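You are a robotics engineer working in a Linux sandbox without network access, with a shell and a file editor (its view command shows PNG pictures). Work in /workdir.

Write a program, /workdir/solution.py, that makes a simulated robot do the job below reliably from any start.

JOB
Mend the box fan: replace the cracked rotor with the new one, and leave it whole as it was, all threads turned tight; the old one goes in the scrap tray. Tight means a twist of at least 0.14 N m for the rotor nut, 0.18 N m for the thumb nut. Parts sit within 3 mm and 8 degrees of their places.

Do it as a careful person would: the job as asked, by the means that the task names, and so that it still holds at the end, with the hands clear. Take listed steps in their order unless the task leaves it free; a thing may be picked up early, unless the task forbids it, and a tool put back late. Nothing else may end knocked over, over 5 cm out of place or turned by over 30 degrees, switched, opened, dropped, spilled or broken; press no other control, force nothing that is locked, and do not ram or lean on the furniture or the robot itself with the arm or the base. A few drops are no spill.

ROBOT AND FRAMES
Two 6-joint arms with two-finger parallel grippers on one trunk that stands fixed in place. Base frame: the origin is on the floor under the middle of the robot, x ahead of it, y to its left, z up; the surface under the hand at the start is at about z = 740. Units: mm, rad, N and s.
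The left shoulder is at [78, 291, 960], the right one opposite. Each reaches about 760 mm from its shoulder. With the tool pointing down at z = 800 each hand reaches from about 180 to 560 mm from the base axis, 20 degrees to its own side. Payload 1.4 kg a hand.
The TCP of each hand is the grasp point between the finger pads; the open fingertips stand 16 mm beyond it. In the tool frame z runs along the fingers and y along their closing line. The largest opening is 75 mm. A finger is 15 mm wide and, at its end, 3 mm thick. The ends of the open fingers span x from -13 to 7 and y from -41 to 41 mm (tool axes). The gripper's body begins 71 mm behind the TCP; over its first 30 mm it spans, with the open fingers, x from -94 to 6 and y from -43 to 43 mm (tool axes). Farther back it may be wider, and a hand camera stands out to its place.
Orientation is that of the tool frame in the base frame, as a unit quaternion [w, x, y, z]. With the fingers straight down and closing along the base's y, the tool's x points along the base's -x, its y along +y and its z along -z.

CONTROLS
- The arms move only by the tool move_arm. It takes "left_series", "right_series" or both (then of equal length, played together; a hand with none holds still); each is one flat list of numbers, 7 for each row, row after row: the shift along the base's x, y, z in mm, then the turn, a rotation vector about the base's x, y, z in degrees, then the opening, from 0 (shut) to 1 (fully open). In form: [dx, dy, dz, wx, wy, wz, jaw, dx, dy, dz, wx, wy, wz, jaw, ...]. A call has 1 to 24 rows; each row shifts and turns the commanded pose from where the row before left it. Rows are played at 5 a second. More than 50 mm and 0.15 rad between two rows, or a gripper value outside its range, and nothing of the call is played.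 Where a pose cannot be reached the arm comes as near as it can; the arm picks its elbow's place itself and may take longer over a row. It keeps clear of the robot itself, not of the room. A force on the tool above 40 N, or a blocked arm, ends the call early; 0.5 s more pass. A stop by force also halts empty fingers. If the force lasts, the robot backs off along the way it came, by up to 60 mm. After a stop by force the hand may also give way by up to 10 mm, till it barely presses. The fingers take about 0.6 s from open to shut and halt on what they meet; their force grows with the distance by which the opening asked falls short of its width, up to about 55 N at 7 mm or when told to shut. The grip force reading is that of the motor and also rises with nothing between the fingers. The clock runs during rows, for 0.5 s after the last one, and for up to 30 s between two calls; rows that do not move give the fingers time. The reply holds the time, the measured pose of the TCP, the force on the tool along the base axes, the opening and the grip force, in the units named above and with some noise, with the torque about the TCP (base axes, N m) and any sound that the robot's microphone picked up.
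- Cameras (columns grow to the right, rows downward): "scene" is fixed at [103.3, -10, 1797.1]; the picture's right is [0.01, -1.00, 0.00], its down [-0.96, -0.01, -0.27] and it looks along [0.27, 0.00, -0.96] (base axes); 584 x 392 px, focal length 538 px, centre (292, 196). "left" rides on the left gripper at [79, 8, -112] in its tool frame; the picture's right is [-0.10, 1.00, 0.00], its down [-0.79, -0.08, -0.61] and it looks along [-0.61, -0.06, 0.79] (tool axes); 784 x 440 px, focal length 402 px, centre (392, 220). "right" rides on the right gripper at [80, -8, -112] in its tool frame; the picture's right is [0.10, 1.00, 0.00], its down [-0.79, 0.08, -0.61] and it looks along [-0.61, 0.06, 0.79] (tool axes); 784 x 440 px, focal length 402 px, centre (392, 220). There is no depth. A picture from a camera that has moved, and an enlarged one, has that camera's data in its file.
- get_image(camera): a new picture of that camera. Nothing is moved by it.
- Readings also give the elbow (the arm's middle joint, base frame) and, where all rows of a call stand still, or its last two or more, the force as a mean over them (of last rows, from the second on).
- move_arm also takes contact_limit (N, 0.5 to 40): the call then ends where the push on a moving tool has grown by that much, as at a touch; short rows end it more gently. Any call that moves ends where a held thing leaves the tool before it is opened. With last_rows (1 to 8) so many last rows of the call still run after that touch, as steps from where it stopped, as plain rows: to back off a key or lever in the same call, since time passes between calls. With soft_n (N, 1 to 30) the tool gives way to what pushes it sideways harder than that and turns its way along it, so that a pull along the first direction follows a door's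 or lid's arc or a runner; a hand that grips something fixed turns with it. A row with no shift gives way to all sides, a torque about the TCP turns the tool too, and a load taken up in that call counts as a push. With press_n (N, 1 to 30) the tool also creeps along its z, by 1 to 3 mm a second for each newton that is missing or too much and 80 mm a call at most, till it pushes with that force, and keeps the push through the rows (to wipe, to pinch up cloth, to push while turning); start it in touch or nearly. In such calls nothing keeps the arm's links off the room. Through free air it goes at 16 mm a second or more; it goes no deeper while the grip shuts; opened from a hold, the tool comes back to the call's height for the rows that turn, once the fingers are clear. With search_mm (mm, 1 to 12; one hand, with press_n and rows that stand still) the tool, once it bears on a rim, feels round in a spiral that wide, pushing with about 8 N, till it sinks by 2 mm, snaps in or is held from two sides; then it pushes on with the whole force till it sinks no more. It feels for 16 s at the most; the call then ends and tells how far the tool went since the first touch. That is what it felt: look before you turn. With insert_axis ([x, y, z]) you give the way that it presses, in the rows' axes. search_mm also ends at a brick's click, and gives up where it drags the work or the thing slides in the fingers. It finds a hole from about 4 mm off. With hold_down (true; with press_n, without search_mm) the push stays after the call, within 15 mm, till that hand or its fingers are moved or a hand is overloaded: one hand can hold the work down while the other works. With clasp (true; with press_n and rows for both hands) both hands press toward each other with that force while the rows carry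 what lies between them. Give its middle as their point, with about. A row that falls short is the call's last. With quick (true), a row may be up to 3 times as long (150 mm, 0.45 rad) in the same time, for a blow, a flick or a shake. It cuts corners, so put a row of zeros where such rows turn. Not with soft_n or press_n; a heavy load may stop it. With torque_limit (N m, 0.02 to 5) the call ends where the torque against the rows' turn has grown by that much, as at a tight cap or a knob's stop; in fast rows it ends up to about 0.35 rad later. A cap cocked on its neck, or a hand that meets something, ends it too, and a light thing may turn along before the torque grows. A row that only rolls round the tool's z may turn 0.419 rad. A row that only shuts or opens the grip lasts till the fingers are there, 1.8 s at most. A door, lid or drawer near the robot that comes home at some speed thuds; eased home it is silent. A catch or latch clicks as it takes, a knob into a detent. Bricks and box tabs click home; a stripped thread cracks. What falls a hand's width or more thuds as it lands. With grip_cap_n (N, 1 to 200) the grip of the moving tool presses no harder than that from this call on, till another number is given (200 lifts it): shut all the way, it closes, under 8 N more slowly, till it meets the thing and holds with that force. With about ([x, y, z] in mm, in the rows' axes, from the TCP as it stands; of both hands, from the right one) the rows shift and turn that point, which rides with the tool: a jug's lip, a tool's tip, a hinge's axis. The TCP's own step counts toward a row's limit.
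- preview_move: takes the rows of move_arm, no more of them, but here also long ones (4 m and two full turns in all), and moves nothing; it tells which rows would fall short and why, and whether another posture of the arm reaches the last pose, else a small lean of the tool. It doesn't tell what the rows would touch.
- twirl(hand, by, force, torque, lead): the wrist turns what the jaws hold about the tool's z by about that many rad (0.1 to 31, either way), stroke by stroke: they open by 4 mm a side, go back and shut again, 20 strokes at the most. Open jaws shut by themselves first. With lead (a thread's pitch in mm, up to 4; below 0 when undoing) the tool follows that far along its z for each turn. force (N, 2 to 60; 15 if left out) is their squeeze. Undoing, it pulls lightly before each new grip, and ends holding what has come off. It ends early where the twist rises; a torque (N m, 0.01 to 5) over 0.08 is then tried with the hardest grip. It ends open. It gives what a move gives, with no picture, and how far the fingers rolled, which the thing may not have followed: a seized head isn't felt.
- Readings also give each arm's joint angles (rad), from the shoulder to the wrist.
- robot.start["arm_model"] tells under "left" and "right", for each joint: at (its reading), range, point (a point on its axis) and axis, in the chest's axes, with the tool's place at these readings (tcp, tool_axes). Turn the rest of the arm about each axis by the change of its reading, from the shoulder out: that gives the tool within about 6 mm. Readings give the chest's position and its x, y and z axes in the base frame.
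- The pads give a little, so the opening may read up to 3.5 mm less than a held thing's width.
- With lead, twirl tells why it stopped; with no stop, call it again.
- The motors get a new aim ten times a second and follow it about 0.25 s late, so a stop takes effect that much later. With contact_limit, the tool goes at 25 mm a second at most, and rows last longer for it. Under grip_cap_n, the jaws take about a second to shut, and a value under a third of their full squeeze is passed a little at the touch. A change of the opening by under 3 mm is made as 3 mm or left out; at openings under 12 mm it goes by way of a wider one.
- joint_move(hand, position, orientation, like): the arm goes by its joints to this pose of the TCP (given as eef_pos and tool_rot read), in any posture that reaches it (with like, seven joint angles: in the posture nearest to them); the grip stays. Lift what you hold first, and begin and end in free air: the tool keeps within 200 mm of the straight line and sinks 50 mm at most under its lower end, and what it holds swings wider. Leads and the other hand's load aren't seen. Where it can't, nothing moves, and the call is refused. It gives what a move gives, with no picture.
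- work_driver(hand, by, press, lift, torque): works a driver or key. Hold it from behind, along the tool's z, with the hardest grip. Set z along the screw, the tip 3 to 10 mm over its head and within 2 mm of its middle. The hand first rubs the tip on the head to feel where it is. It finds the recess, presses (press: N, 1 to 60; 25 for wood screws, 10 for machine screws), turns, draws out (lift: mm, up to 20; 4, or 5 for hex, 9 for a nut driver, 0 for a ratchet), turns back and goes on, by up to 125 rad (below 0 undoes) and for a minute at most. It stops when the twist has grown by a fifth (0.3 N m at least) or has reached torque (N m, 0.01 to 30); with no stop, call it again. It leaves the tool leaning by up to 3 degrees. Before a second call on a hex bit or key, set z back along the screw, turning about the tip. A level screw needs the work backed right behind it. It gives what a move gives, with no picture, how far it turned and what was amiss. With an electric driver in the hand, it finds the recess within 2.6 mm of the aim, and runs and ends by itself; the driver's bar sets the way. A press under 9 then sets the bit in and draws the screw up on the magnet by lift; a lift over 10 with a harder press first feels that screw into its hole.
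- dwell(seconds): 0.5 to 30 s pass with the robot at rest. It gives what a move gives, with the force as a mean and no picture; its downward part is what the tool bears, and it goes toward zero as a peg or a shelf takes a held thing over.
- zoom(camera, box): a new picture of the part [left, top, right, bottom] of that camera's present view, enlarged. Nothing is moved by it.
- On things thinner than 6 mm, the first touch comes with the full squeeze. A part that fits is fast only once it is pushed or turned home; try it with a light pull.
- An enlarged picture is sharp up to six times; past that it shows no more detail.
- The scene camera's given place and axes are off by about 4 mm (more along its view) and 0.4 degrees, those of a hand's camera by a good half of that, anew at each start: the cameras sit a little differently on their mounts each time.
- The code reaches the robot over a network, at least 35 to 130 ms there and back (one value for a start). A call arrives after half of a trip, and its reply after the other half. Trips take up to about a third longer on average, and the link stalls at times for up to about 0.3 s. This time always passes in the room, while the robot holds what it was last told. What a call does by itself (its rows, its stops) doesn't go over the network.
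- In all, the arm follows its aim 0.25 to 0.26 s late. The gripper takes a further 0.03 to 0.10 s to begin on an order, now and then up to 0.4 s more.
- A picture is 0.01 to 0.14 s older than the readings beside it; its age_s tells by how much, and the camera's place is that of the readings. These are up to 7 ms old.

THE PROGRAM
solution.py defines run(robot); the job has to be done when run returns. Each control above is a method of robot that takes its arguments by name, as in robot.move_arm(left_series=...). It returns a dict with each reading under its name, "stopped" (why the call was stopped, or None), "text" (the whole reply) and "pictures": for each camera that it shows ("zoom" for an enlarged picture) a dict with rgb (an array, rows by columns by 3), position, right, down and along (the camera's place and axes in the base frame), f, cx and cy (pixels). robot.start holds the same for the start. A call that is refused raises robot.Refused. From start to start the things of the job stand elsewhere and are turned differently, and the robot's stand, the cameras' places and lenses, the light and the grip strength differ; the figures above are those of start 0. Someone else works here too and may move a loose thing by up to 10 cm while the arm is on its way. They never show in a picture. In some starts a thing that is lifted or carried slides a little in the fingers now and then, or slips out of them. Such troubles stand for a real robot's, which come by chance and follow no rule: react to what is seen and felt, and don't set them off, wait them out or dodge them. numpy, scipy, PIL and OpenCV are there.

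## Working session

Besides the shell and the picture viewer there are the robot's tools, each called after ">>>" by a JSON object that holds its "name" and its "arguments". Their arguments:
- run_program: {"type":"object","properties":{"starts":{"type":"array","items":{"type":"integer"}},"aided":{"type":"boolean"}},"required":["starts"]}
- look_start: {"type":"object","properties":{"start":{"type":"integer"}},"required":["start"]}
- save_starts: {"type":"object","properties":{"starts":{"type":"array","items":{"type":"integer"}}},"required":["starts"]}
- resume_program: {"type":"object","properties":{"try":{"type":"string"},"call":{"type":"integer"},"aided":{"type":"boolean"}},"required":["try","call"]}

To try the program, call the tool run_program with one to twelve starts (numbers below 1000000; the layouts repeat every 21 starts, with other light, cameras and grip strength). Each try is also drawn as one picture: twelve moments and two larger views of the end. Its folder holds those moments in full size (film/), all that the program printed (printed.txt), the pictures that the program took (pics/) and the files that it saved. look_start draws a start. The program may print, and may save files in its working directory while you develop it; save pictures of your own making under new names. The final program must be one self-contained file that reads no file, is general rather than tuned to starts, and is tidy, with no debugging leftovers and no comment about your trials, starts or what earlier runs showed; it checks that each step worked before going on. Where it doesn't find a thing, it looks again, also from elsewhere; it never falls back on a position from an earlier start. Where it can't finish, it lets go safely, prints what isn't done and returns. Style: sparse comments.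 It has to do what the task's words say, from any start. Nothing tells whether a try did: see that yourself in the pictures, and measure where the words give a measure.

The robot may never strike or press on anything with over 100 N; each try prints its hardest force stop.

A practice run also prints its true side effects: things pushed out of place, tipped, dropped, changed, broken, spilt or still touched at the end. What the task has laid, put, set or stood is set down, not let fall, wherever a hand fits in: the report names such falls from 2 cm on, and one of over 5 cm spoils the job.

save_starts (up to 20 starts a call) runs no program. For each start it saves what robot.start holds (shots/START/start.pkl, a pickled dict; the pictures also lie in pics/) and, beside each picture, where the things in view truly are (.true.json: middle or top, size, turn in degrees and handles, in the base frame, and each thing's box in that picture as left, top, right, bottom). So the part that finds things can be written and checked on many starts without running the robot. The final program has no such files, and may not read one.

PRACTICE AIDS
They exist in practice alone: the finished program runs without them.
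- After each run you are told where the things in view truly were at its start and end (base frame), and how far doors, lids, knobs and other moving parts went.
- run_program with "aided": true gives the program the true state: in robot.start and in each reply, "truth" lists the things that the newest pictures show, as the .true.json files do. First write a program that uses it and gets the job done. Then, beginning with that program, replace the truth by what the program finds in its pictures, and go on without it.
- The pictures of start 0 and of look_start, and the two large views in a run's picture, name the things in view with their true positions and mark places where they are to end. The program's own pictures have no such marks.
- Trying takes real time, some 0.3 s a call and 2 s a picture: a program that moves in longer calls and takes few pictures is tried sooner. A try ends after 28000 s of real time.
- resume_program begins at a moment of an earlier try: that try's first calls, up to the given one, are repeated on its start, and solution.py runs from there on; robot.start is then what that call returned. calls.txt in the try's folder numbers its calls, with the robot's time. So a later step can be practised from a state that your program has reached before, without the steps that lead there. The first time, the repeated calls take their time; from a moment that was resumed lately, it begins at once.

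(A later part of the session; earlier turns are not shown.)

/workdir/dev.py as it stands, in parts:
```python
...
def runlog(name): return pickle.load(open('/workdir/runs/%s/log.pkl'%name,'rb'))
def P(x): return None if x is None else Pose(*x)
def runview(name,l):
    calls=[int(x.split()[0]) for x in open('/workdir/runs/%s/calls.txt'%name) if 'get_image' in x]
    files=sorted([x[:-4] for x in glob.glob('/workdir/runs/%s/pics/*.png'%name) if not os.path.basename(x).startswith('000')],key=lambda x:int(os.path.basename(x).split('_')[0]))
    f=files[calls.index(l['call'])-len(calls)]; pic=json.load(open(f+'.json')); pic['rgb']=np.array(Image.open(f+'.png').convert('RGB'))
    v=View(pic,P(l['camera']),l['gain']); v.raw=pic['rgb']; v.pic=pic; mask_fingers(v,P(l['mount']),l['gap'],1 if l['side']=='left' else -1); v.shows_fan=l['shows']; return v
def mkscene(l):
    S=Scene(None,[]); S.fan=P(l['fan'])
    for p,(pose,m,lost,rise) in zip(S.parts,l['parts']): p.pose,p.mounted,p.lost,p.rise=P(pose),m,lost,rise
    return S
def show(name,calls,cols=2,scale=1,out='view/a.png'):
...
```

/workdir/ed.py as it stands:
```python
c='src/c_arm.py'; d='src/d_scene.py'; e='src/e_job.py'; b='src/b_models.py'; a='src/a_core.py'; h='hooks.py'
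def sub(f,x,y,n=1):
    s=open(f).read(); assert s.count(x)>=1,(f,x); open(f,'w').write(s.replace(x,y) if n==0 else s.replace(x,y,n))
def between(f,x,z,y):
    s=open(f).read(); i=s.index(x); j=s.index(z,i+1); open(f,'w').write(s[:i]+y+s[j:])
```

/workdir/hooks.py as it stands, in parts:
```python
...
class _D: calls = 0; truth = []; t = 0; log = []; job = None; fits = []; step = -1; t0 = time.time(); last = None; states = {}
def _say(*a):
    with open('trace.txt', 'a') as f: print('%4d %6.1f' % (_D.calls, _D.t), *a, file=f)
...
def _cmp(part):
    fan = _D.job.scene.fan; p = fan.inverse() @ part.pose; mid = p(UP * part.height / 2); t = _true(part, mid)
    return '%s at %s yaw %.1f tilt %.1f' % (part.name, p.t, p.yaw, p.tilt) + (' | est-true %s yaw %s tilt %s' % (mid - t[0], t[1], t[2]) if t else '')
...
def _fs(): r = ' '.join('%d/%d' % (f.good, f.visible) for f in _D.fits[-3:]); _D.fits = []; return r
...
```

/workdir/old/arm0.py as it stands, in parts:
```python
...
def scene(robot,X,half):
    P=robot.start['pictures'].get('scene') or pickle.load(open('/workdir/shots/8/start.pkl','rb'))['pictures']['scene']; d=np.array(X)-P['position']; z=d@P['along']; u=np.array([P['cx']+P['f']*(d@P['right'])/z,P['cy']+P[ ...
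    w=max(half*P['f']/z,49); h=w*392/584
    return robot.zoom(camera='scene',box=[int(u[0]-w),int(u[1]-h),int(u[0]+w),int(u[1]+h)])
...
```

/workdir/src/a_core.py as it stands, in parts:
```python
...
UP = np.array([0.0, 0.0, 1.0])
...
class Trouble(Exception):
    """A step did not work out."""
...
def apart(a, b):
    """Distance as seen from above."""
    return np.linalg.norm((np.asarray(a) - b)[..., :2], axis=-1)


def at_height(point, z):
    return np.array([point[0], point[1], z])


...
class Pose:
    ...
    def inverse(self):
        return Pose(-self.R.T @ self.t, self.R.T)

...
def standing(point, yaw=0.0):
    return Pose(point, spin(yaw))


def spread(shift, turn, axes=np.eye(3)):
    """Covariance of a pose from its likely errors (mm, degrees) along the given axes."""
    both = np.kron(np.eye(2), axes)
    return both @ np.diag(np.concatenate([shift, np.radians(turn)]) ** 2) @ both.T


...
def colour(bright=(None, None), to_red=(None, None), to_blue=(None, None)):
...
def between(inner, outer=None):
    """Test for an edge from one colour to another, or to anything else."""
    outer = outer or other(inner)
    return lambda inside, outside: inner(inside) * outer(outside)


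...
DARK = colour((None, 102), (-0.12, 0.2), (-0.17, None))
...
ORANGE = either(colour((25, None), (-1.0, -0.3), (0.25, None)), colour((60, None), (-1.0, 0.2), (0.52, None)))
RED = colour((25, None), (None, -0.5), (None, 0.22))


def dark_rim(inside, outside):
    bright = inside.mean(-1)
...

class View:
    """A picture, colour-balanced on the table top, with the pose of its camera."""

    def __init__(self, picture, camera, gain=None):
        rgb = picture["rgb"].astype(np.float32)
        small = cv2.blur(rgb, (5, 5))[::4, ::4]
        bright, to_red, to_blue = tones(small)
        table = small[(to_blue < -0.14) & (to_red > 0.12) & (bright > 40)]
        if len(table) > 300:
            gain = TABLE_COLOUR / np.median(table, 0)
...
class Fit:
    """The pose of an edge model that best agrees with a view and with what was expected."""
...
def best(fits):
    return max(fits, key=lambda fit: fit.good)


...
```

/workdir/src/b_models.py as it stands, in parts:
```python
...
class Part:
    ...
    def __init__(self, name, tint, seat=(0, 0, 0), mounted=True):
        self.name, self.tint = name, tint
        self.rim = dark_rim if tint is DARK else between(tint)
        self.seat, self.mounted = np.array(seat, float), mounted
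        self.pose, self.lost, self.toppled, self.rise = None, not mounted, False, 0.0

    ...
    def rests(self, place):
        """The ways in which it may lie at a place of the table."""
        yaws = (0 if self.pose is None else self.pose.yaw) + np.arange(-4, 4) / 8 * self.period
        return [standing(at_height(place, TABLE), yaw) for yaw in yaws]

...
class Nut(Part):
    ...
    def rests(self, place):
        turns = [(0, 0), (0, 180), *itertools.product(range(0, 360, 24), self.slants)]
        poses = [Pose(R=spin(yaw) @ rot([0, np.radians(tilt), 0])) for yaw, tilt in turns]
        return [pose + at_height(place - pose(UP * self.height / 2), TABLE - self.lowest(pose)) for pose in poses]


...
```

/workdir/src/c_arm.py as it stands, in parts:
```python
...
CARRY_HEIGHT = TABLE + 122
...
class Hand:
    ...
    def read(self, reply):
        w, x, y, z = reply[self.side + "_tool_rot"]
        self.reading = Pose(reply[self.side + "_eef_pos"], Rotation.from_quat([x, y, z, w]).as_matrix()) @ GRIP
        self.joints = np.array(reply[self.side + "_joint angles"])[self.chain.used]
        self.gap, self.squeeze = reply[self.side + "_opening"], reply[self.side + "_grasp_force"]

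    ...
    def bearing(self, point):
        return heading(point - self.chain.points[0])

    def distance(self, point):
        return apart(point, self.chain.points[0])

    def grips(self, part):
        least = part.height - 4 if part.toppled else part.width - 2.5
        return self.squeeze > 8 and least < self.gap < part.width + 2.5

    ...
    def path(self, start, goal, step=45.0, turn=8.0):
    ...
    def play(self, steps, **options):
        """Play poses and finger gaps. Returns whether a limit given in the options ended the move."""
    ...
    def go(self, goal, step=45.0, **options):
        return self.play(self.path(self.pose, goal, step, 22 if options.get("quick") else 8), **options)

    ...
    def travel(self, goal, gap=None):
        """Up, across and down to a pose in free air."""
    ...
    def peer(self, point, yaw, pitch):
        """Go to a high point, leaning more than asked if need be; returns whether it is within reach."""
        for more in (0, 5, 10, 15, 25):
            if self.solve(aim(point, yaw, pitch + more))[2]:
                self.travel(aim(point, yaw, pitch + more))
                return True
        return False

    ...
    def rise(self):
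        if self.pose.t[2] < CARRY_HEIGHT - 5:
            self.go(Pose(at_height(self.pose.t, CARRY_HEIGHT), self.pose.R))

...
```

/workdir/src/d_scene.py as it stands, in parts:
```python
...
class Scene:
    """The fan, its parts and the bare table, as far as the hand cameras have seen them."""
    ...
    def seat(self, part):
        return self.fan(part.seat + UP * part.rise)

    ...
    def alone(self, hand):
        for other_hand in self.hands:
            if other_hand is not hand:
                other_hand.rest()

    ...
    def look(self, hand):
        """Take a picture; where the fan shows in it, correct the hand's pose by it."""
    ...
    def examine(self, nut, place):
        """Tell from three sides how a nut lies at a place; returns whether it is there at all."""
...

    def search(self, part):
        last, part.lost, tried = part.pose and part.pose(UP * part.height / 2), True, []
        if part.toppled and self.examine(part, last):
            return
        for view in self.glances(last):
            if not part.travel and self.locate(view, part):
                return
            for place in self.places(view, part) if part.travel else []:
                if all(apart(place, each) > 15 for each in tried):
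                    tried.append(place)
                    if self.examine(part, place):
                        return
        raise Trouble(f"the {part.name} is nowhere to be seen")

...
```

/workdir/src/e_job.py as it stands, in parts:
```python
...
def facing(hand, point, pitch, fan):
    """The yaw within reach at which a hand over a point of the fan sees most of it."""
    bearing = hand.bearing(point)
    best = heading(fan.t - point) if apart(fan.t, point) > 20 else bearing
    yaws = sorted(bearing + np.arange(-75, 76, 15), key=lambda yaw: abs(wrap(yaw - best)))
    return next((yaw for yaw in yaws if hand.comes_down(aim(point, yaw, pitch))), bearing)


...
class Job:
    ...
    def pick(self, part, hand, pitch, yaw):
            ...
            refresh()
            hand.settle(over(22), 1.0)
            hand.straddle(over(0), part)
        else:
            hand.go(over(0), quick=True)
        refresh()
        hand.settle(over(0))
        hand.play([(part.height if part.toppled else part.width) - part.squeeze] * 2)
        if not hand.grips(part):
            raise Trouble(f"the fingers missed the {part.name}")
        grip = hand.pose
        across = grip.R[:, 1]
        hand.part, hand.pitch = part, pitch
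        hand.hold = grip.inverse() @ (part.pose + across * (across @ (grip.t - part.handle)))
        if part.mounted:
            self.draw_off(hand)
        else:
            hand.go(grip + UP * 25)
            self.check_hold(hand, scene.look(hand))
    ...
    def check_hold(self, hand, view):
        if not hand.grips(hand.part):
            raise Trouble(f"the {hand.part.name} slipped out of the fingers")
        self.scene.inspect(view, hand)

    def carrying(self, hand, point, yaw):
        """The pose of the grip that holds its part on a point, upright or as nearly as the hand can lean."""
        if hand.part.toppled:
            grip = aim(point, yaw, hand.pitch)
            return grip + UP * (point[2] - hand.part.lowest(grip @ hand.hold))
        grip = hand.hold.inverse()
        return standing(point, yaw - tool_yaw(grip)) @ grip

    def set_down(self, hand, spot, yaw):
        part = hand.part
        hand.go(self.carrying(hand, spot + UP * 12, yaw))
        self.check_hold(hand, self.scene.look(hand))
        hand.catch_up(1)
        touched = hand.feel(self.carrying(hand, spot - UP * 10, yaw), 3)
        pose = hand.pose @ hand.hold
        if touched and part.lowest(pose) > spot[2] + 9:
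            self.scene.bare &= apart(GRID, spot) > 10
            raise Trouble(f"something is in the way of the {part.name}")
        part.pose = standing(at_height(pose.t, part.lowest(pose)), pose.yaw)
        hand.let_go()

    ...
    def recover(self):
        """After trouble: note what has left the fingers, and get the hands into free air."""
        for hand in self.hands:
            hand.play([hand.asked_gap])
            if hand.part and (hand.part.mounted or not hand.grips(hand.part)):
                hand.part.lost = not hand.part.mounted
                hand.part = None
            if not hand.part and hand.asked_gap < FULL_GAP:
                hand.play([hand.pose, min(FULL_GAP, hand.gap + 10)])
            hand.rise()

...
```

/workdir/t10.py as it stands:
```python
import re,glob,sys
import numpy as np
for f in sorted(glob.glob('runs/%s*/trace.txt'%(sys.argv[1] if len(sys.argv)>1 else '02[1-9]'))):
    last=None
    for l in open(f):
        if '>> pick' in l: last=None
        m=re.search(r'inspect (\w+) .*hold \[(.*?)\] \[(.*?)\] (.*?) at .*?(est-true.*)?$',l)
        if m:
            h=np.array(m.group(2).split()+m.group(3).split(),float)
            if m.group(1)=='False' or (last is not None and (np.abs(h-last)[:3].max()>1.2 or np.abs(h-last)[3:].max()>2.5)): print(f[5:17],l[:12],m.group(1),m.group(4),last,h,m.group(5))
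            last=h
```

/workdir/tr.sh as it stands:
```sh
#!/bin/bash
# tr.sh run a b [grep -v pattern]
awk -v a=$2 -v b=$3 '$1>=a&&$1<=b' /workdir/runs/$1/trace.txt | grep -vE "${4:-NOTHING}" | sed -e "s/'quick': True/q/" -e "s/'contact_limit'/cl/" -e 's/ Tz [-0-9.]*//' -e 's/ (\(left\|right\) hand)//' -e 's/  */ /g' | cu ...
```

```bash
cd /workdir && cat > tight.py <<'EOF'
import re,glob,sys
import numpy as np
for f in sorted(glob.glob('runs/%s*/trace.txt'%sys.argv[1])):
    out=[];cur=None
    for l in open(f):
        if '>> tighten' in l: cur=[];out.append(cur)
        elif '==== step' in l: cur=None
        elif cur is not None:
            m=re.search(r'gauge .* true \(array\(\[(.*?)\]\), (.*?), ',l)
            if m: cur.append(float(m.group(2)))
    print(f[5:18],[ (int((c[-1]-c[0]+180)%360-180) if c else None) for c in out])
EOF
python tight.py 030; python tight.py 033; python t10.py 033; W=220 ./tr.sh 033_start109 405 500 'mv |look '
```

```text
030_start12/t [-1, -28, -25, -29]
030_start14/t [-2, -25, -26, -28, -27]
030_start18/t [-1, -42, -26, -27, -27]
030_start19/t [-2, -24, -25, -28, -26]
030_start20/t [-1, -28, -25, -26, -25]
030_start24/t [-1, -26, -25, -28, -27]
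030_start29/t [-1, -25, -26, -28, -25]
030_start31/t [-1, -27, -26, -27, -27]
030_start33/t [0, -27, -25, -29, -28]
030_start54/t []
030_start55/t [-1, -27, -27, -27, -28]
030_start9/tr [-2, -26, -25, -30, -27]
033_start105/ [1, -26, -29, -28, -25]
033_start106/ [-3, -27, -26, -28, -43]
033_start107/ [-1, -25, -26, -28, -27]
033_start109/ [-1, -26, -25, -29, -27]
033_start110/ [0, -33, -24, -29, -28]
033_start111/ [0, -27, -26, -28, -27]
033_start112/ [-1, -27, -25, -28, -28]
033_start116/ [-1, -29, -26, -29, -25]
033_start117/ [-1, -27, -24, -29, -28]
033_start120/ [-1, -27, -26, -28, -28]
033_start121/ [-1, -27, -25, -29, -27]
033_start122/ [-1, -27, -24, -27, -26]
033_start105  373  645.2  True cracked rotor [ 0.1 -0.   1.3  0.4 -0.4] [ 0.1  0.1  1.6 14.1 -0. ] est-true [0.9 1.9 2.9] yaw -133.0 tilt 14
033_start105  376  648.8  True cracked rotor [ 0.1  0.1  1.6 14.1 -0. ] [-0.3  0.1  1.7  0.1 -0. ] est-true [0.  1.4 2.5] yaw -134.0 tilt 1
033_start106  391  714.3  True cracked rotor [ 1.1 -0.1  1.3  0.3  0.3] [ 0.8 -0.1  1.7 24.  -0.1] est-true [-1.5  0.5  1.9] yaw -116.0 tilt 24
033_start106  394  717.9  True cracked rotor [ 0.8 -0.1  1.7 24.  -0.1] [-0.1 -0.1  2.   0.2  0.1] est-true [-0.8  0.2  2.7] yaw -119.0 tilt 0
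033_start107  395  708.3  True cracked rotor [-0.5  0.   0.9  0.6  0.1] [-0.2  0.1  1.  14.5  0. ] est-true [-1.1 -1.4  0.9] yaw -127.0 tilt 14
033_start107  398  712.0  True cracked rotor [-0.2  0.1  1.  14.5  0. ] [-0.4  0.1  0.9 -0.1  0.2] est-true [-1.4 -3.   1.1] yaw -128.0 tilt 0
033_start107  449  768.4  False new rotor [1.3 0.2 0.3 0.1 0.1] [ 1.3  0.2  0.3 -0.1  0.1] est-true [0.4 0.3 0.5] yaw -38.0 tilt 0
033_start109  365  644.6  True rotor nut [ 0.  -0.1  1.7  0.7  0.2] [-1.8 -0.2  3.4 -0.1  0.3] est-true [-3.2  1.1  2.3] yaw -113.0 tilt 1
033_start109  390  672.3  True cracked rotor [-0.2  0.  -0.   0.6  0. ] [-0.4  0.1  0.3 14.1 -0.5] est-true [-2.7 -0.9  1.5] yaw -126.0 tilt 14
033_start109  393  675.7  True cracked rotor [-0.4  0.1  0.3 14.1 -0.5] [-0.6  0.1  0.4  0.3 -0.1] est-true [-3.5 -2.   2.2] yaw -127.0 tilt 0
033_start110  377  656.0  True cracked rotor [0.3 0.  0.2 0.5 0.1] [ 0.1  0.1  0.5 14.8 -0.1] est-true [0.8 1.  0.7] yaw -130.0 tilt 15
033_start110  380  659.3  True cracked rotor [ 0.1  0.1  0.5 14.8 -0.1] [-0.1  0.1  0.6  0.  -0.1] est-true [-0.2  0.6  0.7] yaw -131.0 tilt 1
033_start111  381  671.0  True cracked rotor [-1.3 -0.1  1.2  0.3  0.1] [-1.   0.   1.4 13.8 -0.8] est-true [-2.6 -0.5  1.7] yaw -138.0 tilt 14
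033_start111  384  674.5  True cracked rotor [-1.   0.   1.4 13.8 -0.8] [-1.2  0.   1.  -0.1 -0.2] est-true [-2.1 -1.2  2.5] yaw -139.0 tilt 0
033_start112  403  752.5  True cracked rotor [ 0.4  0.   1.9  0.4 -0.1] [ 0.7  0.   1.9 14.7 -0.4] est-true [-0.2  1.4  1.8] yaw -126.0 tilt 15
033_start112  406  756.2  True cracked rotor [ 0.7  0.   1.9 14.7 -0.4] [ 0.1 -0.   2.1 -0.1  0. ] est-true [-1.1  0.9  1.6] yaw -127.0 tilt 1
033_start116  396  697.9  True cracked rotor [ 0.4  0.1  0.6  0.4 -0.1] [ 0.1  0.   1.1 14.7  0.2] est-true [-0.7  0.4  2.5] yaw -132.0 tilt 15
033_start116  399  701.3  True cracked rotor [ 0.1  0.   1.1 14.7  0.2] [-0.2 -0.   1.2  0.2 -0.2] est-true [-1.2 -1.5  2.3] yaw -133.0 tilt 1
033_start117  372  660.0  True cracked rotor [ 0.3  0.1  1.   0.3 -0.1] [ 0.2  0.2  1.3 15.1 -0.2] est-true [-0.6  2.2  1.1] yaw -124.0 tilt 15
033_start117  375  663.3  True cracked rotor [ 0.2  0.2  1.3 15.1 -0.2] [-0.1  0.2  1.4  0.3 -0.3] est-true [-0.4  2.9  0.9] yaw -124.0 tilt 0
033_start120  311  575.2  True guard [-0.4  0.  -0.3  0.3  0. ] [-0.4  0.  -1.6  0.4  0.5] est-true [2.2 1.  0.3] yaw -44.0 tilt 1
033_start120  402  731.4  True cracked rotor [ 1.5  0.   2.   0.5 -0. ] [ 1.5  0.1  2.2 14.1 -0.4] est-true [-1.7 -1.4  1. ] yaw -140.0 tilt 14
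033_start120  405  735.0  True cracked rotor [ 1.5  0.1  2.2 14.1 -0.4] [1.2 0.1 2.3 0.2 0.1] est-true [-0.7 -2.2  1.8] yaw -141.0 tilt 0
033_start121  373  693.9  True cracked rotor [ 0.5 -0.1  0.   0.5 -0.1] [ 0.3 -0.   0.  14.3 -0.4] est-true [-1.4 -0.2  1.9] yaw -136.0 tilt 14
033_start121  376  697.7  True cracked rotor [ 0.3 -0.   0.  14.3 -0.4] [ 0.3  0.   0.2 -0.  -0.2] est-true [-0.6 -0.8  2.6] yaw -138.0 tilt 1
033_start122  369  649.5  True cracked rotor [-0.6 -0.2 -2.4  0.4  0. ] [-1.8 -0.2 -1.5 19.7  0.1] est-true [-1.6 -0.5  1.8] yaw -120.0 tilt 20
033_start122  372  652.9  True cracked rotor [-1.8 -0.2 -1.5 19.7  0.1] [-1.3 -0.2 -1.9 -0.2 -0.1] est-true [ 1.3 -0.6  4. ] yaw -121.0 tilt 0
 407 692.6 follow True 186/212 183/212 new rotor at [ 51.8 195.4 2.2] yaw -18.0 tilt 0.1 | est-true [0.8 0.3 2.2] yaw 42.0 tilt 0
 410 694.7 follow False 9/225 11/215 new rotor at [ 51.8 195.4 2.2] yaw -18.0 tilt 0.1 | est-true [-52.2 8.3 2.2] yaw 43.0 tilt 0
 410 694.7 !! TROUBLE the new rotor is not where it was
 410 694.7 >> recover
 415 699.9 >> put_on new rotor
 415 699.9 >> search new rotor
 419 702.8 locate True 211/249 15/250 new rotor at [105.5 185.8 1.7] yaw -16.9 tilt 0.2 | est-true [ 1.5 -1.2 1.7] yaw 43.0 tilt 0
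 419 702.8 >> pick new rotor left 15 -16.9
 422 706.6 follow True 176/213 176/213 new rotor at [104.2 187. 2.4] yaw -16.9 tilt 0.0 | est-true [0.2 0. 2.4] yaw 43.0 tilt 0
 425 708.8 follow True 168/216 167/216 new rotor at [104.5 187. 2. ] yaw -16.9 tilt 0.1 | est-true [0.5 0. 2. ] yaw 43.0 tilt 0
 429 712.6 follow True 140/207 140/207 new rotor at [103.7 185.8 1.2] yaw -16.9 tilt 0.2 | est-true [-0.3 -1.2 1.2] yaw 43.0 tilt 0
 437 719.9 inspect True 140/200 hold [0.3 0.1 0.1] [ 0.1 -0.3] new rotor at [103.9 187.4 24.4] yaw -16.6 tilt 0.3 | est-true [0.9 0.3 1.4] yaw 43.0 tilt 0
 437 719.9 >> insert left
 441 723.8 inspect True 116/200 37/192 122/200 hold [0.1 0.2 0.2] [0.4 0.3] new rotor at [ -1.4 0.6 100.6] yaw -40.5 tilt 0.5 | est-true [-0.3 0.6 0.6] yaw 19.0 tilt 0
 444 726.8 inspect True 118/200 47/191 124/200 hold [0.4 0.2 0. ] [ 0.2 -0.1] new rotor at [ 0.8 0. 60.6] yaw -40.5 tilt 0.2 | est-true [-0.2 -0. 0.6] yaw 19.0 tilt 0
 450 731.8 inspect True 114/200 43/191 120/200 hold [0.4 0.2 0. ] [0. 0.1] new rotor at [-0.1 0.5 58.5] yaw -40.5 tilt 0.1 | est-true [-0.1 0.5 0.5] yaw 19.0 tilt 0
 456 737.0 inspect True 121/200 43/192 121/200 hold [ 0.4 0.2 -0. ] [ 0. -0.3] new rotor at [ 0. 1.1 59.2] yaw -40.2 tilt 0.3 | est-true [0. 0. 0.2] yaw 20.0 tilt 0
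 462 742.2 inspect True 120/200 46/192 124/200 hold [0.3 0.2 0.1] [ 0.2 -0.2] new rotor at [-1.6 1.2 57. ] yaw -40.3 tilt 0.3 | est-true [0.4 0.2 1. ] yaw 19.0 tilt 0
 469 750.2 inspect True 131/200 hold [0.4 0.2 0. ] [ 0. -0.2] new rotor at [ 0. -0.2 22.6] yaw -40.5 tilt 0.2 | est-true [0. 0.7 0.6] yaw 19.0 tilt 0
 470 751.7 let go new rotor [ 0. 0. 22.]
 470 751.7 ==== step 9 put_on rotor nut real 1018
 470 751.7 >> put_on rotor nut
 470 751.7 >> pick rotor nut right 15 14.0
 475 759.8 follow True 64/74 65/74 rotor nut at [-126.9 -1. 1.6] yaw -34.6 tilt 0.0 | est-true [-0.9 1. 2.1] yaw -113.0 tilt 0
 478 762.2 follow True 60/76 60/76 rotor nut at [-127.2 -0.7 1.5] yaw -34.6 tilt 0.0 | est-true [-1.2 1.3 2. ] yaw -113.0 tilt 0
 481 765.2 follow False 32/75 32/75 rotor nut at [-127.2 -0.7 1.5] yaw -34.6 tilt 0.0 | est-true [-1.2 1.3 2. ] yaw -113.0 tilt 0
 481 765.2 !! TROUBLE the rotor nut is not where it was
 481 765.2 >> recover
 486 770.4 >> put_on rotor nut
 486 770.4 >> search rotor nut
 490 773.3 >> examine [-125.1 -1.1 8. ]
 499 782.6 examine True rotor nut at [-125.6 -0.9 0.2] yaw -0.0 tilt 0.1 | est-true [0.4 1.1 0.7] yaw -113.0 tilt 0 head 117
 499 782.6 >> pick rotor nut right 15 -1.3
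```

View /workdir/runs/033_start109/film.png

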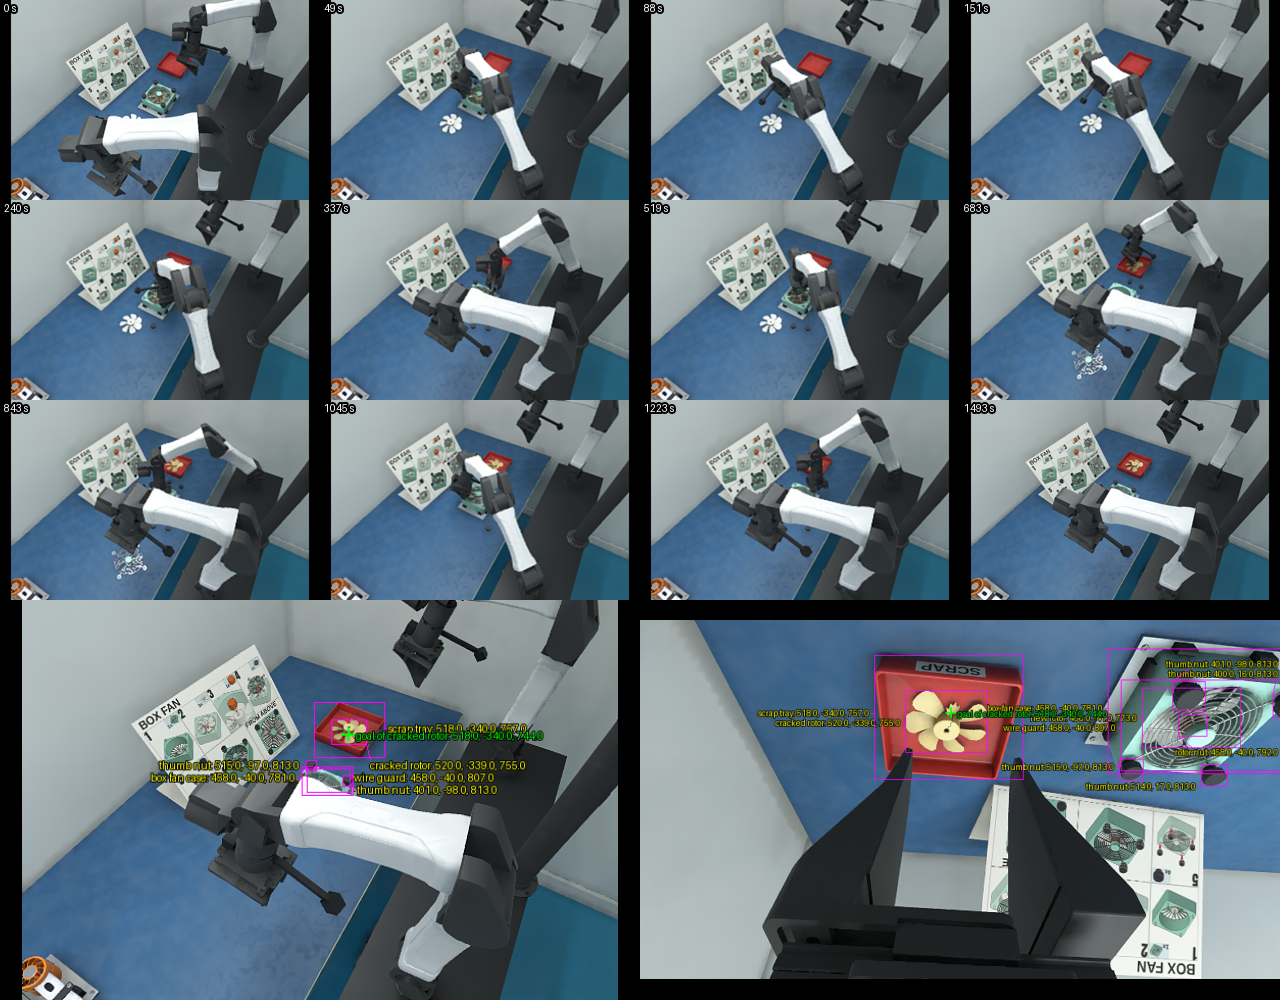

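```bash
cd /workdir && python -c "
from dev import *
show('033_start109',[475,478,481,365],2,1)"; grep "torque_limit\|gauge\|>> tighten\|let go" runs/033_start106/trace.txt | tail -19 | cut -c1-260;  grep -A48 "step 11" runs/030_start18/trace.txt >/dev/null; awk '/==== step 11/,/==== step 12/' runs/030_start18/trace.txt | grep "torque_limit\|gauge\|>> tighten\|let go\|inspect" | cut -c1-260
```

```text
 797 1327.6    mv l 24 [   6.     6.1   -0.5    9.6   -3.  -211.3] jaw 20 {'quick': True, 'torque_limit': 0.32} F [-1.8  0.3  0.2] Tz 0.05 gap 23.8 50.8 
 800 1332.0   gauge 0.6 count 0.11 68/70 true (array([-57.,  57.,  73.]), -26.0, 0)
 801 1336.9    mv l 24 [   6.     5.7   -0.1    9.5   -3.1 -211.2] jaw 20 {'quick': True, 'torque_limit': 0.32} F [-0.5 -0.1 -0.3] Tz -0.05 gap 23.8 51.4 ['stopped in row 11 (left hand): the torque grew by the amount asked; the commanded pose is now the measur
 804 1340.0   gauge None count 0.00 56/70 true (array([-57.,  57.,  73.]), -108.0, 0)
 805 1342.9    mv l 12 [ -1.1   2.    0.4   1.5  -0.6 -35.8] jaw 20 {'quick': True, 'torque_limit': 0.32} F [-3.7  2.1  0.2] Tz -0.1 gap 23.8 45.7 ['stopped in row 4 (left hand): the torque grew by the amount asked; the commanded pose is now the measured one']
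 855 1388.7   let go fourth thumb nut [ 57. -57.  69.]
 855 1388.7 >> tighten fourth thumb nut
 872 1404.2   gauge 6.48 count 6.00 71/73 true (array([ 58., -57.,  79.]), -139.0, 0)
 876 1415.2   gauge 5.36 count 5.21 60/73 true (array([ 56., -57.,  78.]), -62.0, 0)
 881 1431.2   gauge 4.58 count 4.01 64/73 true (array([ 56., -57.,  77.]), -130.0, 0)
 886 1447.4   gauge 3.34 count 2.82 63/73 true (array([ 57., -57.,  76.]), 163.0, 0)
 891 1463.1   gauge 1.9 count 1.63 44/72 true (array([ 57., -58.,  75.]), 95.0, 0)
 894 1477.6    mv l 17 [   8.6    6.7   -0.6    5.8   -2.6 -142.7] jaw 20 {'quick': True, 'torque_limit': 0.32} F [ 2.8 -1.1  0.4] Tz 0.04 gap 23.8 52.1 
 897 1481.5   gauge 0.79 count 0.44 58/72 true (array([ 57., -58.,  73.]), 27.0, 0)
 898 1486.3    mv l 17 [   8.5    6.7   -0.6    5.8   -2.7 -142.7] jaw 20 {'quick': True, 'torque_limit': 0.32} F [ 6.8 -4.9  2.5] Tz 0.04 gap 23.8 41.2 
 901 1490.0   gauge 0.49 count 0.04 62/72 true (array([ 57., -58.,  73.]), -116.0, 0)
 902 1494.0    mv l 17 [   8.5    6.5   -0.2    5.8   -2.7 -142.6] jaw 20 {'quick': True, 'torque_limit': 0.32} F [-2.9  2.6 -1.5] Tz -0.08 gap 23.8 51.9 ['stopped in row 9 (left hand): the torque grew by the amount asked; the commanded pose is now the measure
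 905 1497.0   gauge 0.28 count 0.00 57/73 true (array([ 57., -57.,  73.]), 178.0, 0)
 906 1500.1    mv l 12 [ -0.4   4.8   1.6   1.3  -1.2 -35.4] jaw 20 {'quick': True, 'torque_limit': 0.32} F [-8.1  6.   0.3] Tz -0.15 gap 24.0 52.0 ['stopped in row 4 (left hand): the torque grew by the amount asked; the commanded pose is now the measured one'
 618  975.4   inspect True 37/37 hold [0.9 0.  1.3] [-0.2 -0. ] thumb nut at [  27.7 -153.4   23.7] yaw 21.2 tilt 0.2 | est-true [-0.4 -1.4  1.7] yaw -178.0 tilt 0
 622  979.5   inspect True 37/37 hold [1.5 0.1 0.8] [-0.4 -0.3] thumb nut at [ 61.5  59.9 107.3] yaw 14.4 tilt 0.5 | est-true [ 0.4 -1.1  1.3] yaw 176.0 tilt 0
 625  981.6   inspect True 37/37 hold [1.6 0.1 0.7] [0.1 0.3] thumb nut at [56.5 56.3 76.6] yaw 14.3 tilt 0.3 | est-true [ 0.5 -0.7  0.6] yaw 176.0 tilt 1
 631  986.1   inspect True 37/37 hold [1.7 0.1 0.6] [-0.1  0. ] thumb nut at [56.5 56.3 77.5] yaw 14.5 tilt 0.1 | est-true [ 1.5 -0.7  0.5] yaw 176.0 tilt 1
 634  988.3   inspect True 37/37 hold [1.7 0.1 0.6] [-0.4  0. ] thumb nut at [57.  56.5 77.9] yaw 14.4 tilt 0.4 | est-true [ 0.9 -0.4 -0.1] yaw 176.0 tilt 1
 640  992.9   inspect True 37/37 hold [1.7 0.1 0.6] [0.  0.1] thumb nut at [56.4 57.  78.7] yaw 14.7 tilt 0.1 | est-true [ 1.4 -1.  -0.3] yaw 176.0 tilt 1
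 648 1000.2   inspect True 37/37 hold [1.7 0.1 0.6] [-0.5 -0. ] thumb nut at [57.7 56.8 69.2] yaw 14.5 tilt 0.5 | est-true [ 1.6 -0.2  0.2] yaw 176.0 tilt 0
 649 1002.1   let go thumb nut [57. 57. 69.]
 649 1002.1 >> tighten thumb nut
 664 1015.4   gauge 6.23 count 6.00 72/73 true (array([56., 57., 79.]), 176.0, 0)
 668 1024.8   gauge 5.35 count 5.32 70/74 true (array([57., 57., 78.]), -66.0, 0)
 673 1038.2   gauge 4.45 count 4.31 72/74 true (array([57., 57., 77.]), -69.0, 0)
 678 1051.5   gauge 3.51 count 3.29 67/73 true (array([57., 57., 76.]), -74.0, 0)
 683 1065.4   gauge 2.48 count 2.27 62/73 true (array([57., 57., 75.]), -79.0, 0)
 688 1079.0   gauge 1.61 count 1.26 60/74 true (array([57., 57., 74.]), -83.0, 0)
 690 1087.4    mv r 15 [  -3.8    8.3   -0.4   -0.7    0.4 -122. ] jaw 20 {'quick': True, 'torque_limit': 0.32} F [6.9 4.8 3. ] Tz 0.0 gap 24.0 33.5 
 693 1091.0   gauge 0.75 count 0.58 59/73 true (array([58., 57., 74.]), 34.0, 0)
 694 1095.1    mv r 15 [  -3.6    8.1   -1.2   -0.9    0.3 -122.1] jaw 20 {'quick': True, 'torque_limit': 0.32} F [ 1.3 -0.1  2.6] Tz 0.06 gap 24.0 37.8 
 697 1098.7   gauge 0.37 count 0.24 74/74 true (array([58., 57., 73.]), -88.0, 0)
 698 1102.8    mv r 15 [  -3.8    8.6   -0.7   -0.8    0.3 -122.1] jaw 20 {'quick': True, 'torque_limit': 0.32} F [-2.6 -3.6  0. ] Tz 0.11 gap 24.1 33.6 
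 701 1106.1   gauge 0.13 count 0.00 71/74 true (array([58., 56., 73.]), 151.0, 0)
 702 1108.2    mv r 15 [  -3.6    8.3   -0.5   -0.9    0.2 -122.1] jaw 20 {'quick': True, 'torque_limit': 0.32} F [-9.9 -4.  -0.7] Tz -0.14 gap 24.0 32.8 ['stopped in row 4 (right hand): the torque grew by the amount asked; the commanded pose is now the measur
 705 1110.8   gauge 0.34 count 0.00 74/74 true (array([57., 57., 73.]), 134.0, 0)
 706 1114.6    mv r 12 [ -3.2   1.5  -0.6  -0.2   0.1 -35. ] jaw 20 {'quick': True, 'torque_limit': 0.32} F [-7.4 -3.8  0.7] Tz -0.09 gap 24.0 33.2 ['stopped in row 7 (right hand): the torque grew by the amount asked; the commanded pose is now the measured one
```

View /workdir/view/a.png

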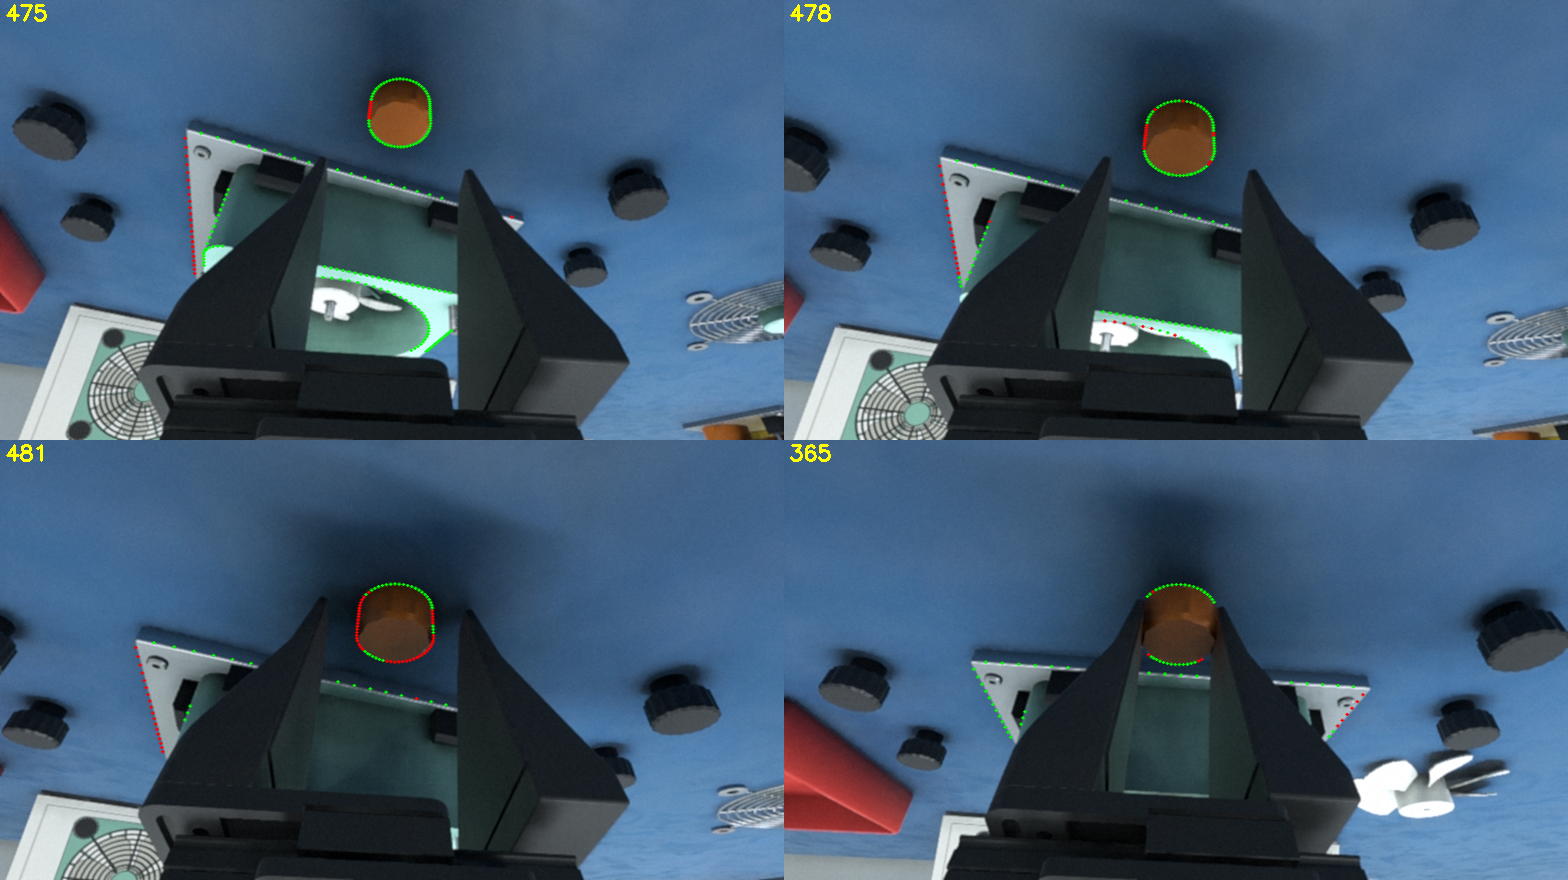

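```bash
cd /workdir && cat > t25.py <<'EOF'
from dev import *
WARM=colour((15,None),(None,-0.05),(-0.02,None))
def warm_rim(inside,outside): return np.maximum(between(ORANGE)(inside,outside), WARM(inside)*colour(to_red=(0.08,None))(outside))
rims={'old':between(ORANGE),'new':warm_rim}
res={}
for name in sorted(os.path.basename(x) for x in glob.glob('runs/030_*')+glob.glob('runs/033_*')):
    for l in runlog(name):
        for k in ('locate','inspect','gauge'):
            if k in l and l[k][0]==5:
                S=mkscene(l); nut=S.rotor_nut; v=runview(name,l)
                pose=standing(S.seat(nut)) if k=='gauge' else P(l[k][1])
                r=[]
                for rim in rims.values():
                    nut.rim=rim; f=Fit(v,nut.edges,pose,spread([2,2,2],[.7,.7,.1]),pose.t); r+=[f.share]; last=f if rim is warm_rim else None
                    if not last: first=f
                res.setdefault(k,[]).append((*r,np.linalg.norm(last.pose.t-first.pose.t),name,l['call']))
for k,v in res.items():
    a=np.array([x[:3] for x in v]); print(k,len(a),'old',np.percentile(a[:,0],[0,2,10,50]),'new',np.percentile(a[:,1],[0,2,10,50]),'shift',np.percentile(a[:,2],[50,90,100]))
    print('   ',[(round(x[0],2),round(x[1],2),x[3][4:],x[4]) for x in sorted(v)[:8]])
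EOF
python t25.py
```

```text
gauge 260 old [0.37 0.45 0.53 0.8 ] new [0.56 0.67 0.72 0.83] shift [0.03 0.48 1.21]
    [(0.37, 0.63, 'start110', 496), (0.41, 0.56, 'start109', 566), (0.43, 0.67, 'start55', 508), (0.44, 0.67, 'start121', 493), (0.44, 0.71, 'start55', 522), (0.45, 0.67, 'start110', 506), (0.45, 0.68, 'start109', 556), (0.45, 0.76, 'start120', 544)]
inspect 204 old [0.62 0.76 0.83 0.95] new [0.79 0.85 0.9  0.95] shift [0.   0.09 0.35]
    [(0.62, 0.92, 'start109', 520), (0.66, 0.87, 'start109', 358), (0.69, 0.8, 'start120', 519), (0.7, 0.95, 'start106', 361), (0.76, 0.97, 'start106', 464), (0.77, 0.85, 'start109', 529), (0.77, 0.92, 'start110', 345), (0.77, 1.0, 'start18', 506)]
locate 73 old [0.   0.54 0.79 0.91] new [0.   0.81 0.83 0.92] shift [0.   0.09 0.28]
    [(0.0, 0.0, 'start54', 415), (0.43, 0.88, 'start109', 481), (0.68, 0.81, 'start55', 454), (0.69, 0.89, 'start106', 459), (0.72, 0.85, 'start109', 512), (0.75, 0.93, 'start19', 437), (0.77, 0.88, 'start120', 511), (0.79, 0.82, 'start109', 478)]
```

```bash
cd /workdir && python - <<'EOF'
from ed import *
sub(a,'''RED = colour((25, None), (None, -0.5), (None, 0.22))
''','''RED = colour((25, None), (None, -0.5), (None, 0.22))
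WARM = colour((15, None), (None, -0.05), (-0.02, None))
COOL = colour(to_red=(0.08, None))
''')
sub(a,'''class View:
''','''def orange_rim(inside, outside):
    return np.maximum(ORANGE(inside) * (1 - ORANGE(outside)), WARM(inside) * COOL(outside))


class View:
''')
sub(b,"self.rim = dark_rim if tint is DARK else between(tint)","self.rim = {DARK: dark_rim, ORANGE: orange_rim}.get(tint, between(tint))")
EOF
cat > t26.py <<'EOF'
import re,glob,sys,collections
import numpy as np
R=collections.defaultdict(list)
for f in sorted(sum([glob.glob('runs/%s*/trace.txt'%a) for a in sys.argv[1:]],[])):
    for l in open(f):
        m=re.search(r'^ *(\d+) .* (follow|inspect|locate) (True|False) ((?:\d+/\d+ )*).*?(thumb nut|guard|rotor nut|cracked rotor|new rotor|scrap tray)',l)
        if m and m.group(4):
            fs=[tuple(map(int,x.split('/'))) for x in m.group(4).split()]
            if m.group(2)=='follow': fs=fs[-2:]
            g,v=max(fs); 
            if m.group(2)!='locate': R[m.group(2),m.group(5)].append((round(g/max(v,1),2),g,f[5:17],int(m.group(1)),m.group(3)[0]))
        m=re.search(r'^ *(\d+) .* gauge (\S+) count \S+ (\d+)/(\d+)',l)
        if m: R['gauge',''].append((round(int(m.group(3))/max(1,int(m.group(4))),2),int(m.group(3)),f[5:17],int(m.group(1)),m.group(2)))
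for k,v in sorted(R.items()):
    v.sort(); print(k,len(v),'p5 %.2f p50 %.2f'%tuple(np.percentile([x[0] for x in v],[5,50]))); print('     ',*['%s/%s %s:%s%s |'%x for x in v[:6]])
EOF
python t26.py 030 033; grep -h " look " runs/033*/trace.txt | awk '{n++; if($0~/False/) f++} END{print n,f}'
```

```text
('follow', 'cracked rotor') 24 p5 0.75 p50 0.76
      0.74/175 033_start105:386T | 0.75/174 030_start20/:414T | 0.75/176 033_start117:385T | 0.76/170 033_start107:408T | 0.76/172 030_start18/:421T | 0.76/173 030_start19/:391T |
('follow', 'guard') 69 p5 0.80 p50 0.90
      0.78/298 033_start106:528T | 0.79/300 033_start107:550T | 0.8/296 033_start112:532T | 0.8/299 033_start120:582T | 0.8/304 030_start18/:572T | 0.81/299 030_start31/:534T |
('follow', 'new rotor') 241 p5 0.00 p50 0.77
      0.0/0 030_start12/:23F | 0.0/0 030_start12/:30F | 0.0/0 030_start12/:33F | 0.0/0 030_start14/:20F | 0.0/0 030_start14/:23F | 0.0/0 030_start14/:30F |
('follow', 'rotor nut') 73 p5 0.71 p50 0.91
      0.0/0 030_start54/:415F | 0.43/32 033_start109:481F | 0.66/42 030_start55/:454T | 0.68/51 033_start106:459T | 0.73/55 033_start109:512T | 0.75/56 030_start19/:437T |
('follow', 'scrap tray') 152 p5 0.00 p50 0.82
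      0.0/0 030_start14/:17F | 0.0/0 030_start14/:20F | 0.0/0 030_start24/:17F | 0.0/0 030_start24/:20F | 0.0/0 030_start31/:17F | 0.0/0 030_start31/:20F |
('follow', 'thumb nut') 275 p5 0.75 p50 0.86
      0.0/0 030_start12/:776F | 0.0/0 033_start120:608F | 0.68/46 030_start20/:738T | 0.68/48 030_start19/:784T | 0.69/48 030_start29/:695T | 0.7/50 033_start109:800T |
('gauge', '') 1354 p5 0.62 p50 0.84
      0.16/11 030_start18/:196None | 0.19/13 030_start18/:191None | 0.23/16 033_start109:763None | 0.35/26 033_start110:496None | 0.39/27 030_start29/:606None | 0.4/29 030_start55/:508None |
('inspect', 'cracked rotor') 96 p5 0.57 p50 0.61
      0.52/105 033_start122:369T | 0.56/106 030_start20/:397T | 0.56/109 033_start106:387T | 0.56/111 033_start122:365T | 0.56/112 033_start122:375T | 0.57/108 030_start20/:401T |
('inspect', 'guard') 216 p5 0.67 p50 0.74
      0.63/224 033_start107:560T | 0.64/227 033_start107:580T | 0.65/228 033_start106:539T | 0.65/230 033_start107:567T | 0.66/226 030_start55/:545T | 0.66/227 033_start120:603T |
('inspect', 'new rotor') 159 p5 0.54 p50 0.63
      0.43/83 033_start107:449F | 0.48/94 033_start106:425T | 0.49/96 030_start18/:480T | 0.49/97 030_start55/:416T | 0.51/99 033_start107:431T | 0.53/103 033_start107:434T |
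('inspect', 'rotor nut') 204 p5 0.79 p50 0.95
      0.63/24 033_start109:358T | 0.67/26 033_start109:520T | 0.7/28 033_start106:361T | 0.72/29 033_start120:519T | 0.77/30 030_start18/:506T | 0.77/30 033_start109:529T |
('inspect', 'thumb nut') 856 p5 0.86 p50 0.97
      0.75/27 033_start105:763T | 0.77/27 030_start9/t:553T | 0.77/27 033_start109:819T | 0.79/26 030_start33/:650T | 0.79/27 030_start18/:811T | 0.79/27 030_start24/:581T |
2473 218
```

```bash
cd /workdir && python - <<'EOF'
from ed import *
sub(d,'''    def search(self, part):
        last, part.lost, tried = part.pose and part.pose(UP * part.height / 2), True, []
        if part.toppled and self.examine(part, last):
            return
''','''    def reseated(self, part):
        """Whether a lost part sits in its place on the fan."""
        part.rise = part.travel
        seat = self.seat(part)
        hand = min(self.hands, key=lambda each: each.distance(seat))
        self.alone(hand)
        hand.peer(at_height(seat, CARRY_HEIGHT), hand.bearing(seat), 15)
        view, cov = self.look(hand), spread([1, 1, 1.5], [1, 1, 4 if part.period else 0.1])
        fit = best(Fit(view, part.edges, standing(seat, pose.yaw), cov, seat) for pose in part.rests(seat)[:8])
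        if fit.share > part.enough and fit.good > 20 and np.linalg.norm(fit.pose.t - seat) < 3:
            part.pose, part.mounted, part.lost = standing(seat, fit.pose.yaw), True, False
        return part.mounted

    def search(self, part):
        last, part.lost, tried = part.pose and part.pose(UP * part.height / 2), True, []
        if part.toppled and self.examine(part, last):
            return
        if last is not None and apart(last, self.seat(part)) < 30 and self.reseated(part):
            return
''')
sub(e,'''            if hand.part and (hand.part.mounted or not hand.grips(hand.part)):
                hand.part.lost = not hand.part.mounted
                hand.part = None
''','''            part = hand.part
            if part and part.mounted:
                hand.part = None
            elif part and not hand.grips(part):
                hand.part, part.pose, part.lost = None, hand.pose @ hand.hold, True
''')
sub(e,'''        if not hand.grips(part):
            raise Trouble(f"the fingers missed''','''        if not hand.grips(part):
            part.mounted, part.lost = False, True
            raise Trouble(f"the fingers missed''')
s=open(h).read()+'''
INJECT = {}
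def _drop(hand, why):
    _say('## INJECT drop', why, hand.part.name, _D.job.scene.fan.inverse()(hand.pose.t)); print('inject', why, hand.part.name, 'call', _D.calls)
    g = hand.asked_gap; hand.play([hand.part.width + 6] * 3); hand.play([g, g])
def _due(where):
    n = int(os.getcwd().split('start')[-1].split('/')[0]) if 'start' in os.getcwd() else 0
    L = INJECT.get(n, [])
    if (_D.step, where) in L: L.remove((_D.step, where)); return True
def _inj(name):
    f = getattr(Job, name)
    def g(s, hand, *a, **k):
        if hand.part and name != 'set_down':
            if _due('lifted'): _drop(hand, 'lifted'); s.check_hold(hand, None)
            if _due('risen'): hand.rise(); _drop(hand, 'risen'); s.check_hold(hand, None)
            if _due('halfway'):
                hand.rise(); to = s.scene.tray.pose.t if name == 'watch_tray' else s.scene.seat(hand.part)
                hand.go(hand.pose + 0.5 * at_height(to - hand.pose.t, 0)); _drop(hand, 'halfway'); s.check_hold(hand, None)
            if _due('over'):
                seat = s.scene.seat(hand.part); yaw = facing(hand, seat + UP * hand.part.grip, hand.pitch, s.scene.fan)
                p = s.carrying(hand, seat, yaw); hand.travel(Pose(at_height(p.t, CARRY_HEIGHT), p.R)); _drop(hand, 'over'); s.check_hold(hand, None)
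        if name == 'set_down' and _due('spot'): _drop(hand, 'spot'); s.check_hold(hand, None)
        return f(s, hand, *a, **k)
    g.__name__ = name; setattr(Job, name, g)
for _n in ('park', 'insert', 'watch_tray', 'set_down'): _inj(_n)
_rs0 = Scene.reseated
def _rs(s, part):
    r = _rs0(s, part); _say('  reseated', r, _fs(), _cmp(part)); return r
Scene.reseated = _rs
'''
open(h,'w').write(s)
EOF
grep -n "cwd\|getcwd" hooks.py | head -3; ls runs/033_start109 | head -20; head -c 600 runs/033_start109/calls.txt
```

```text
142:    n = int(os.getcwd().split('start')[-1].split('/')[0]) if 'start' in os.getcwd() else 0
calls.txt
film
film.png
log.pkl
pics
printed.txt
solution.py
state_0.pkl
state_107.pkl
state_167.pkl
state_224.pkl
state_280.pkl
state_310.pkl
state_368.pkl
state_38.pkl
state_403.pkl
state_415.pkl
state_470.pkl
state_486.pkl
state_572.pkl
1 1.1 s dwell
2 1.1 s get_image
3 2.2 s dwell
4 2.3 s get_image
5 3.4 s dwell
6 3.5 s get_image
7 5.9 s dwell
8 5.9 s get_image
9 7.9 s dwell
10 8.0 s get_image
11 9.7 s dwell
12 9.7 s get_image
13 11.7 s move_arm
14 13.9 s move_arm
15 14.9 s dwell
16 15.0 s get_image
17 17.4 s move_arm
18 18.5 s dwell
19 18.6 s get_image
20 19.9 s move_arm
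21 20.9 s dwell
22 21.0 s get_image
23 22.6 s move_arm
24 23.6 s dwell
25 23.7 s get_image
26 26.1 s move_arm
27 27.9 s move_arm
28 28.9 s dwell
29 29.0 s get_image
30 31.3 s move_arm
31 32.3 s dwell
32 32.4 s get_image
33 34.6 s move_arm
34 35.7 s dwell
35
```

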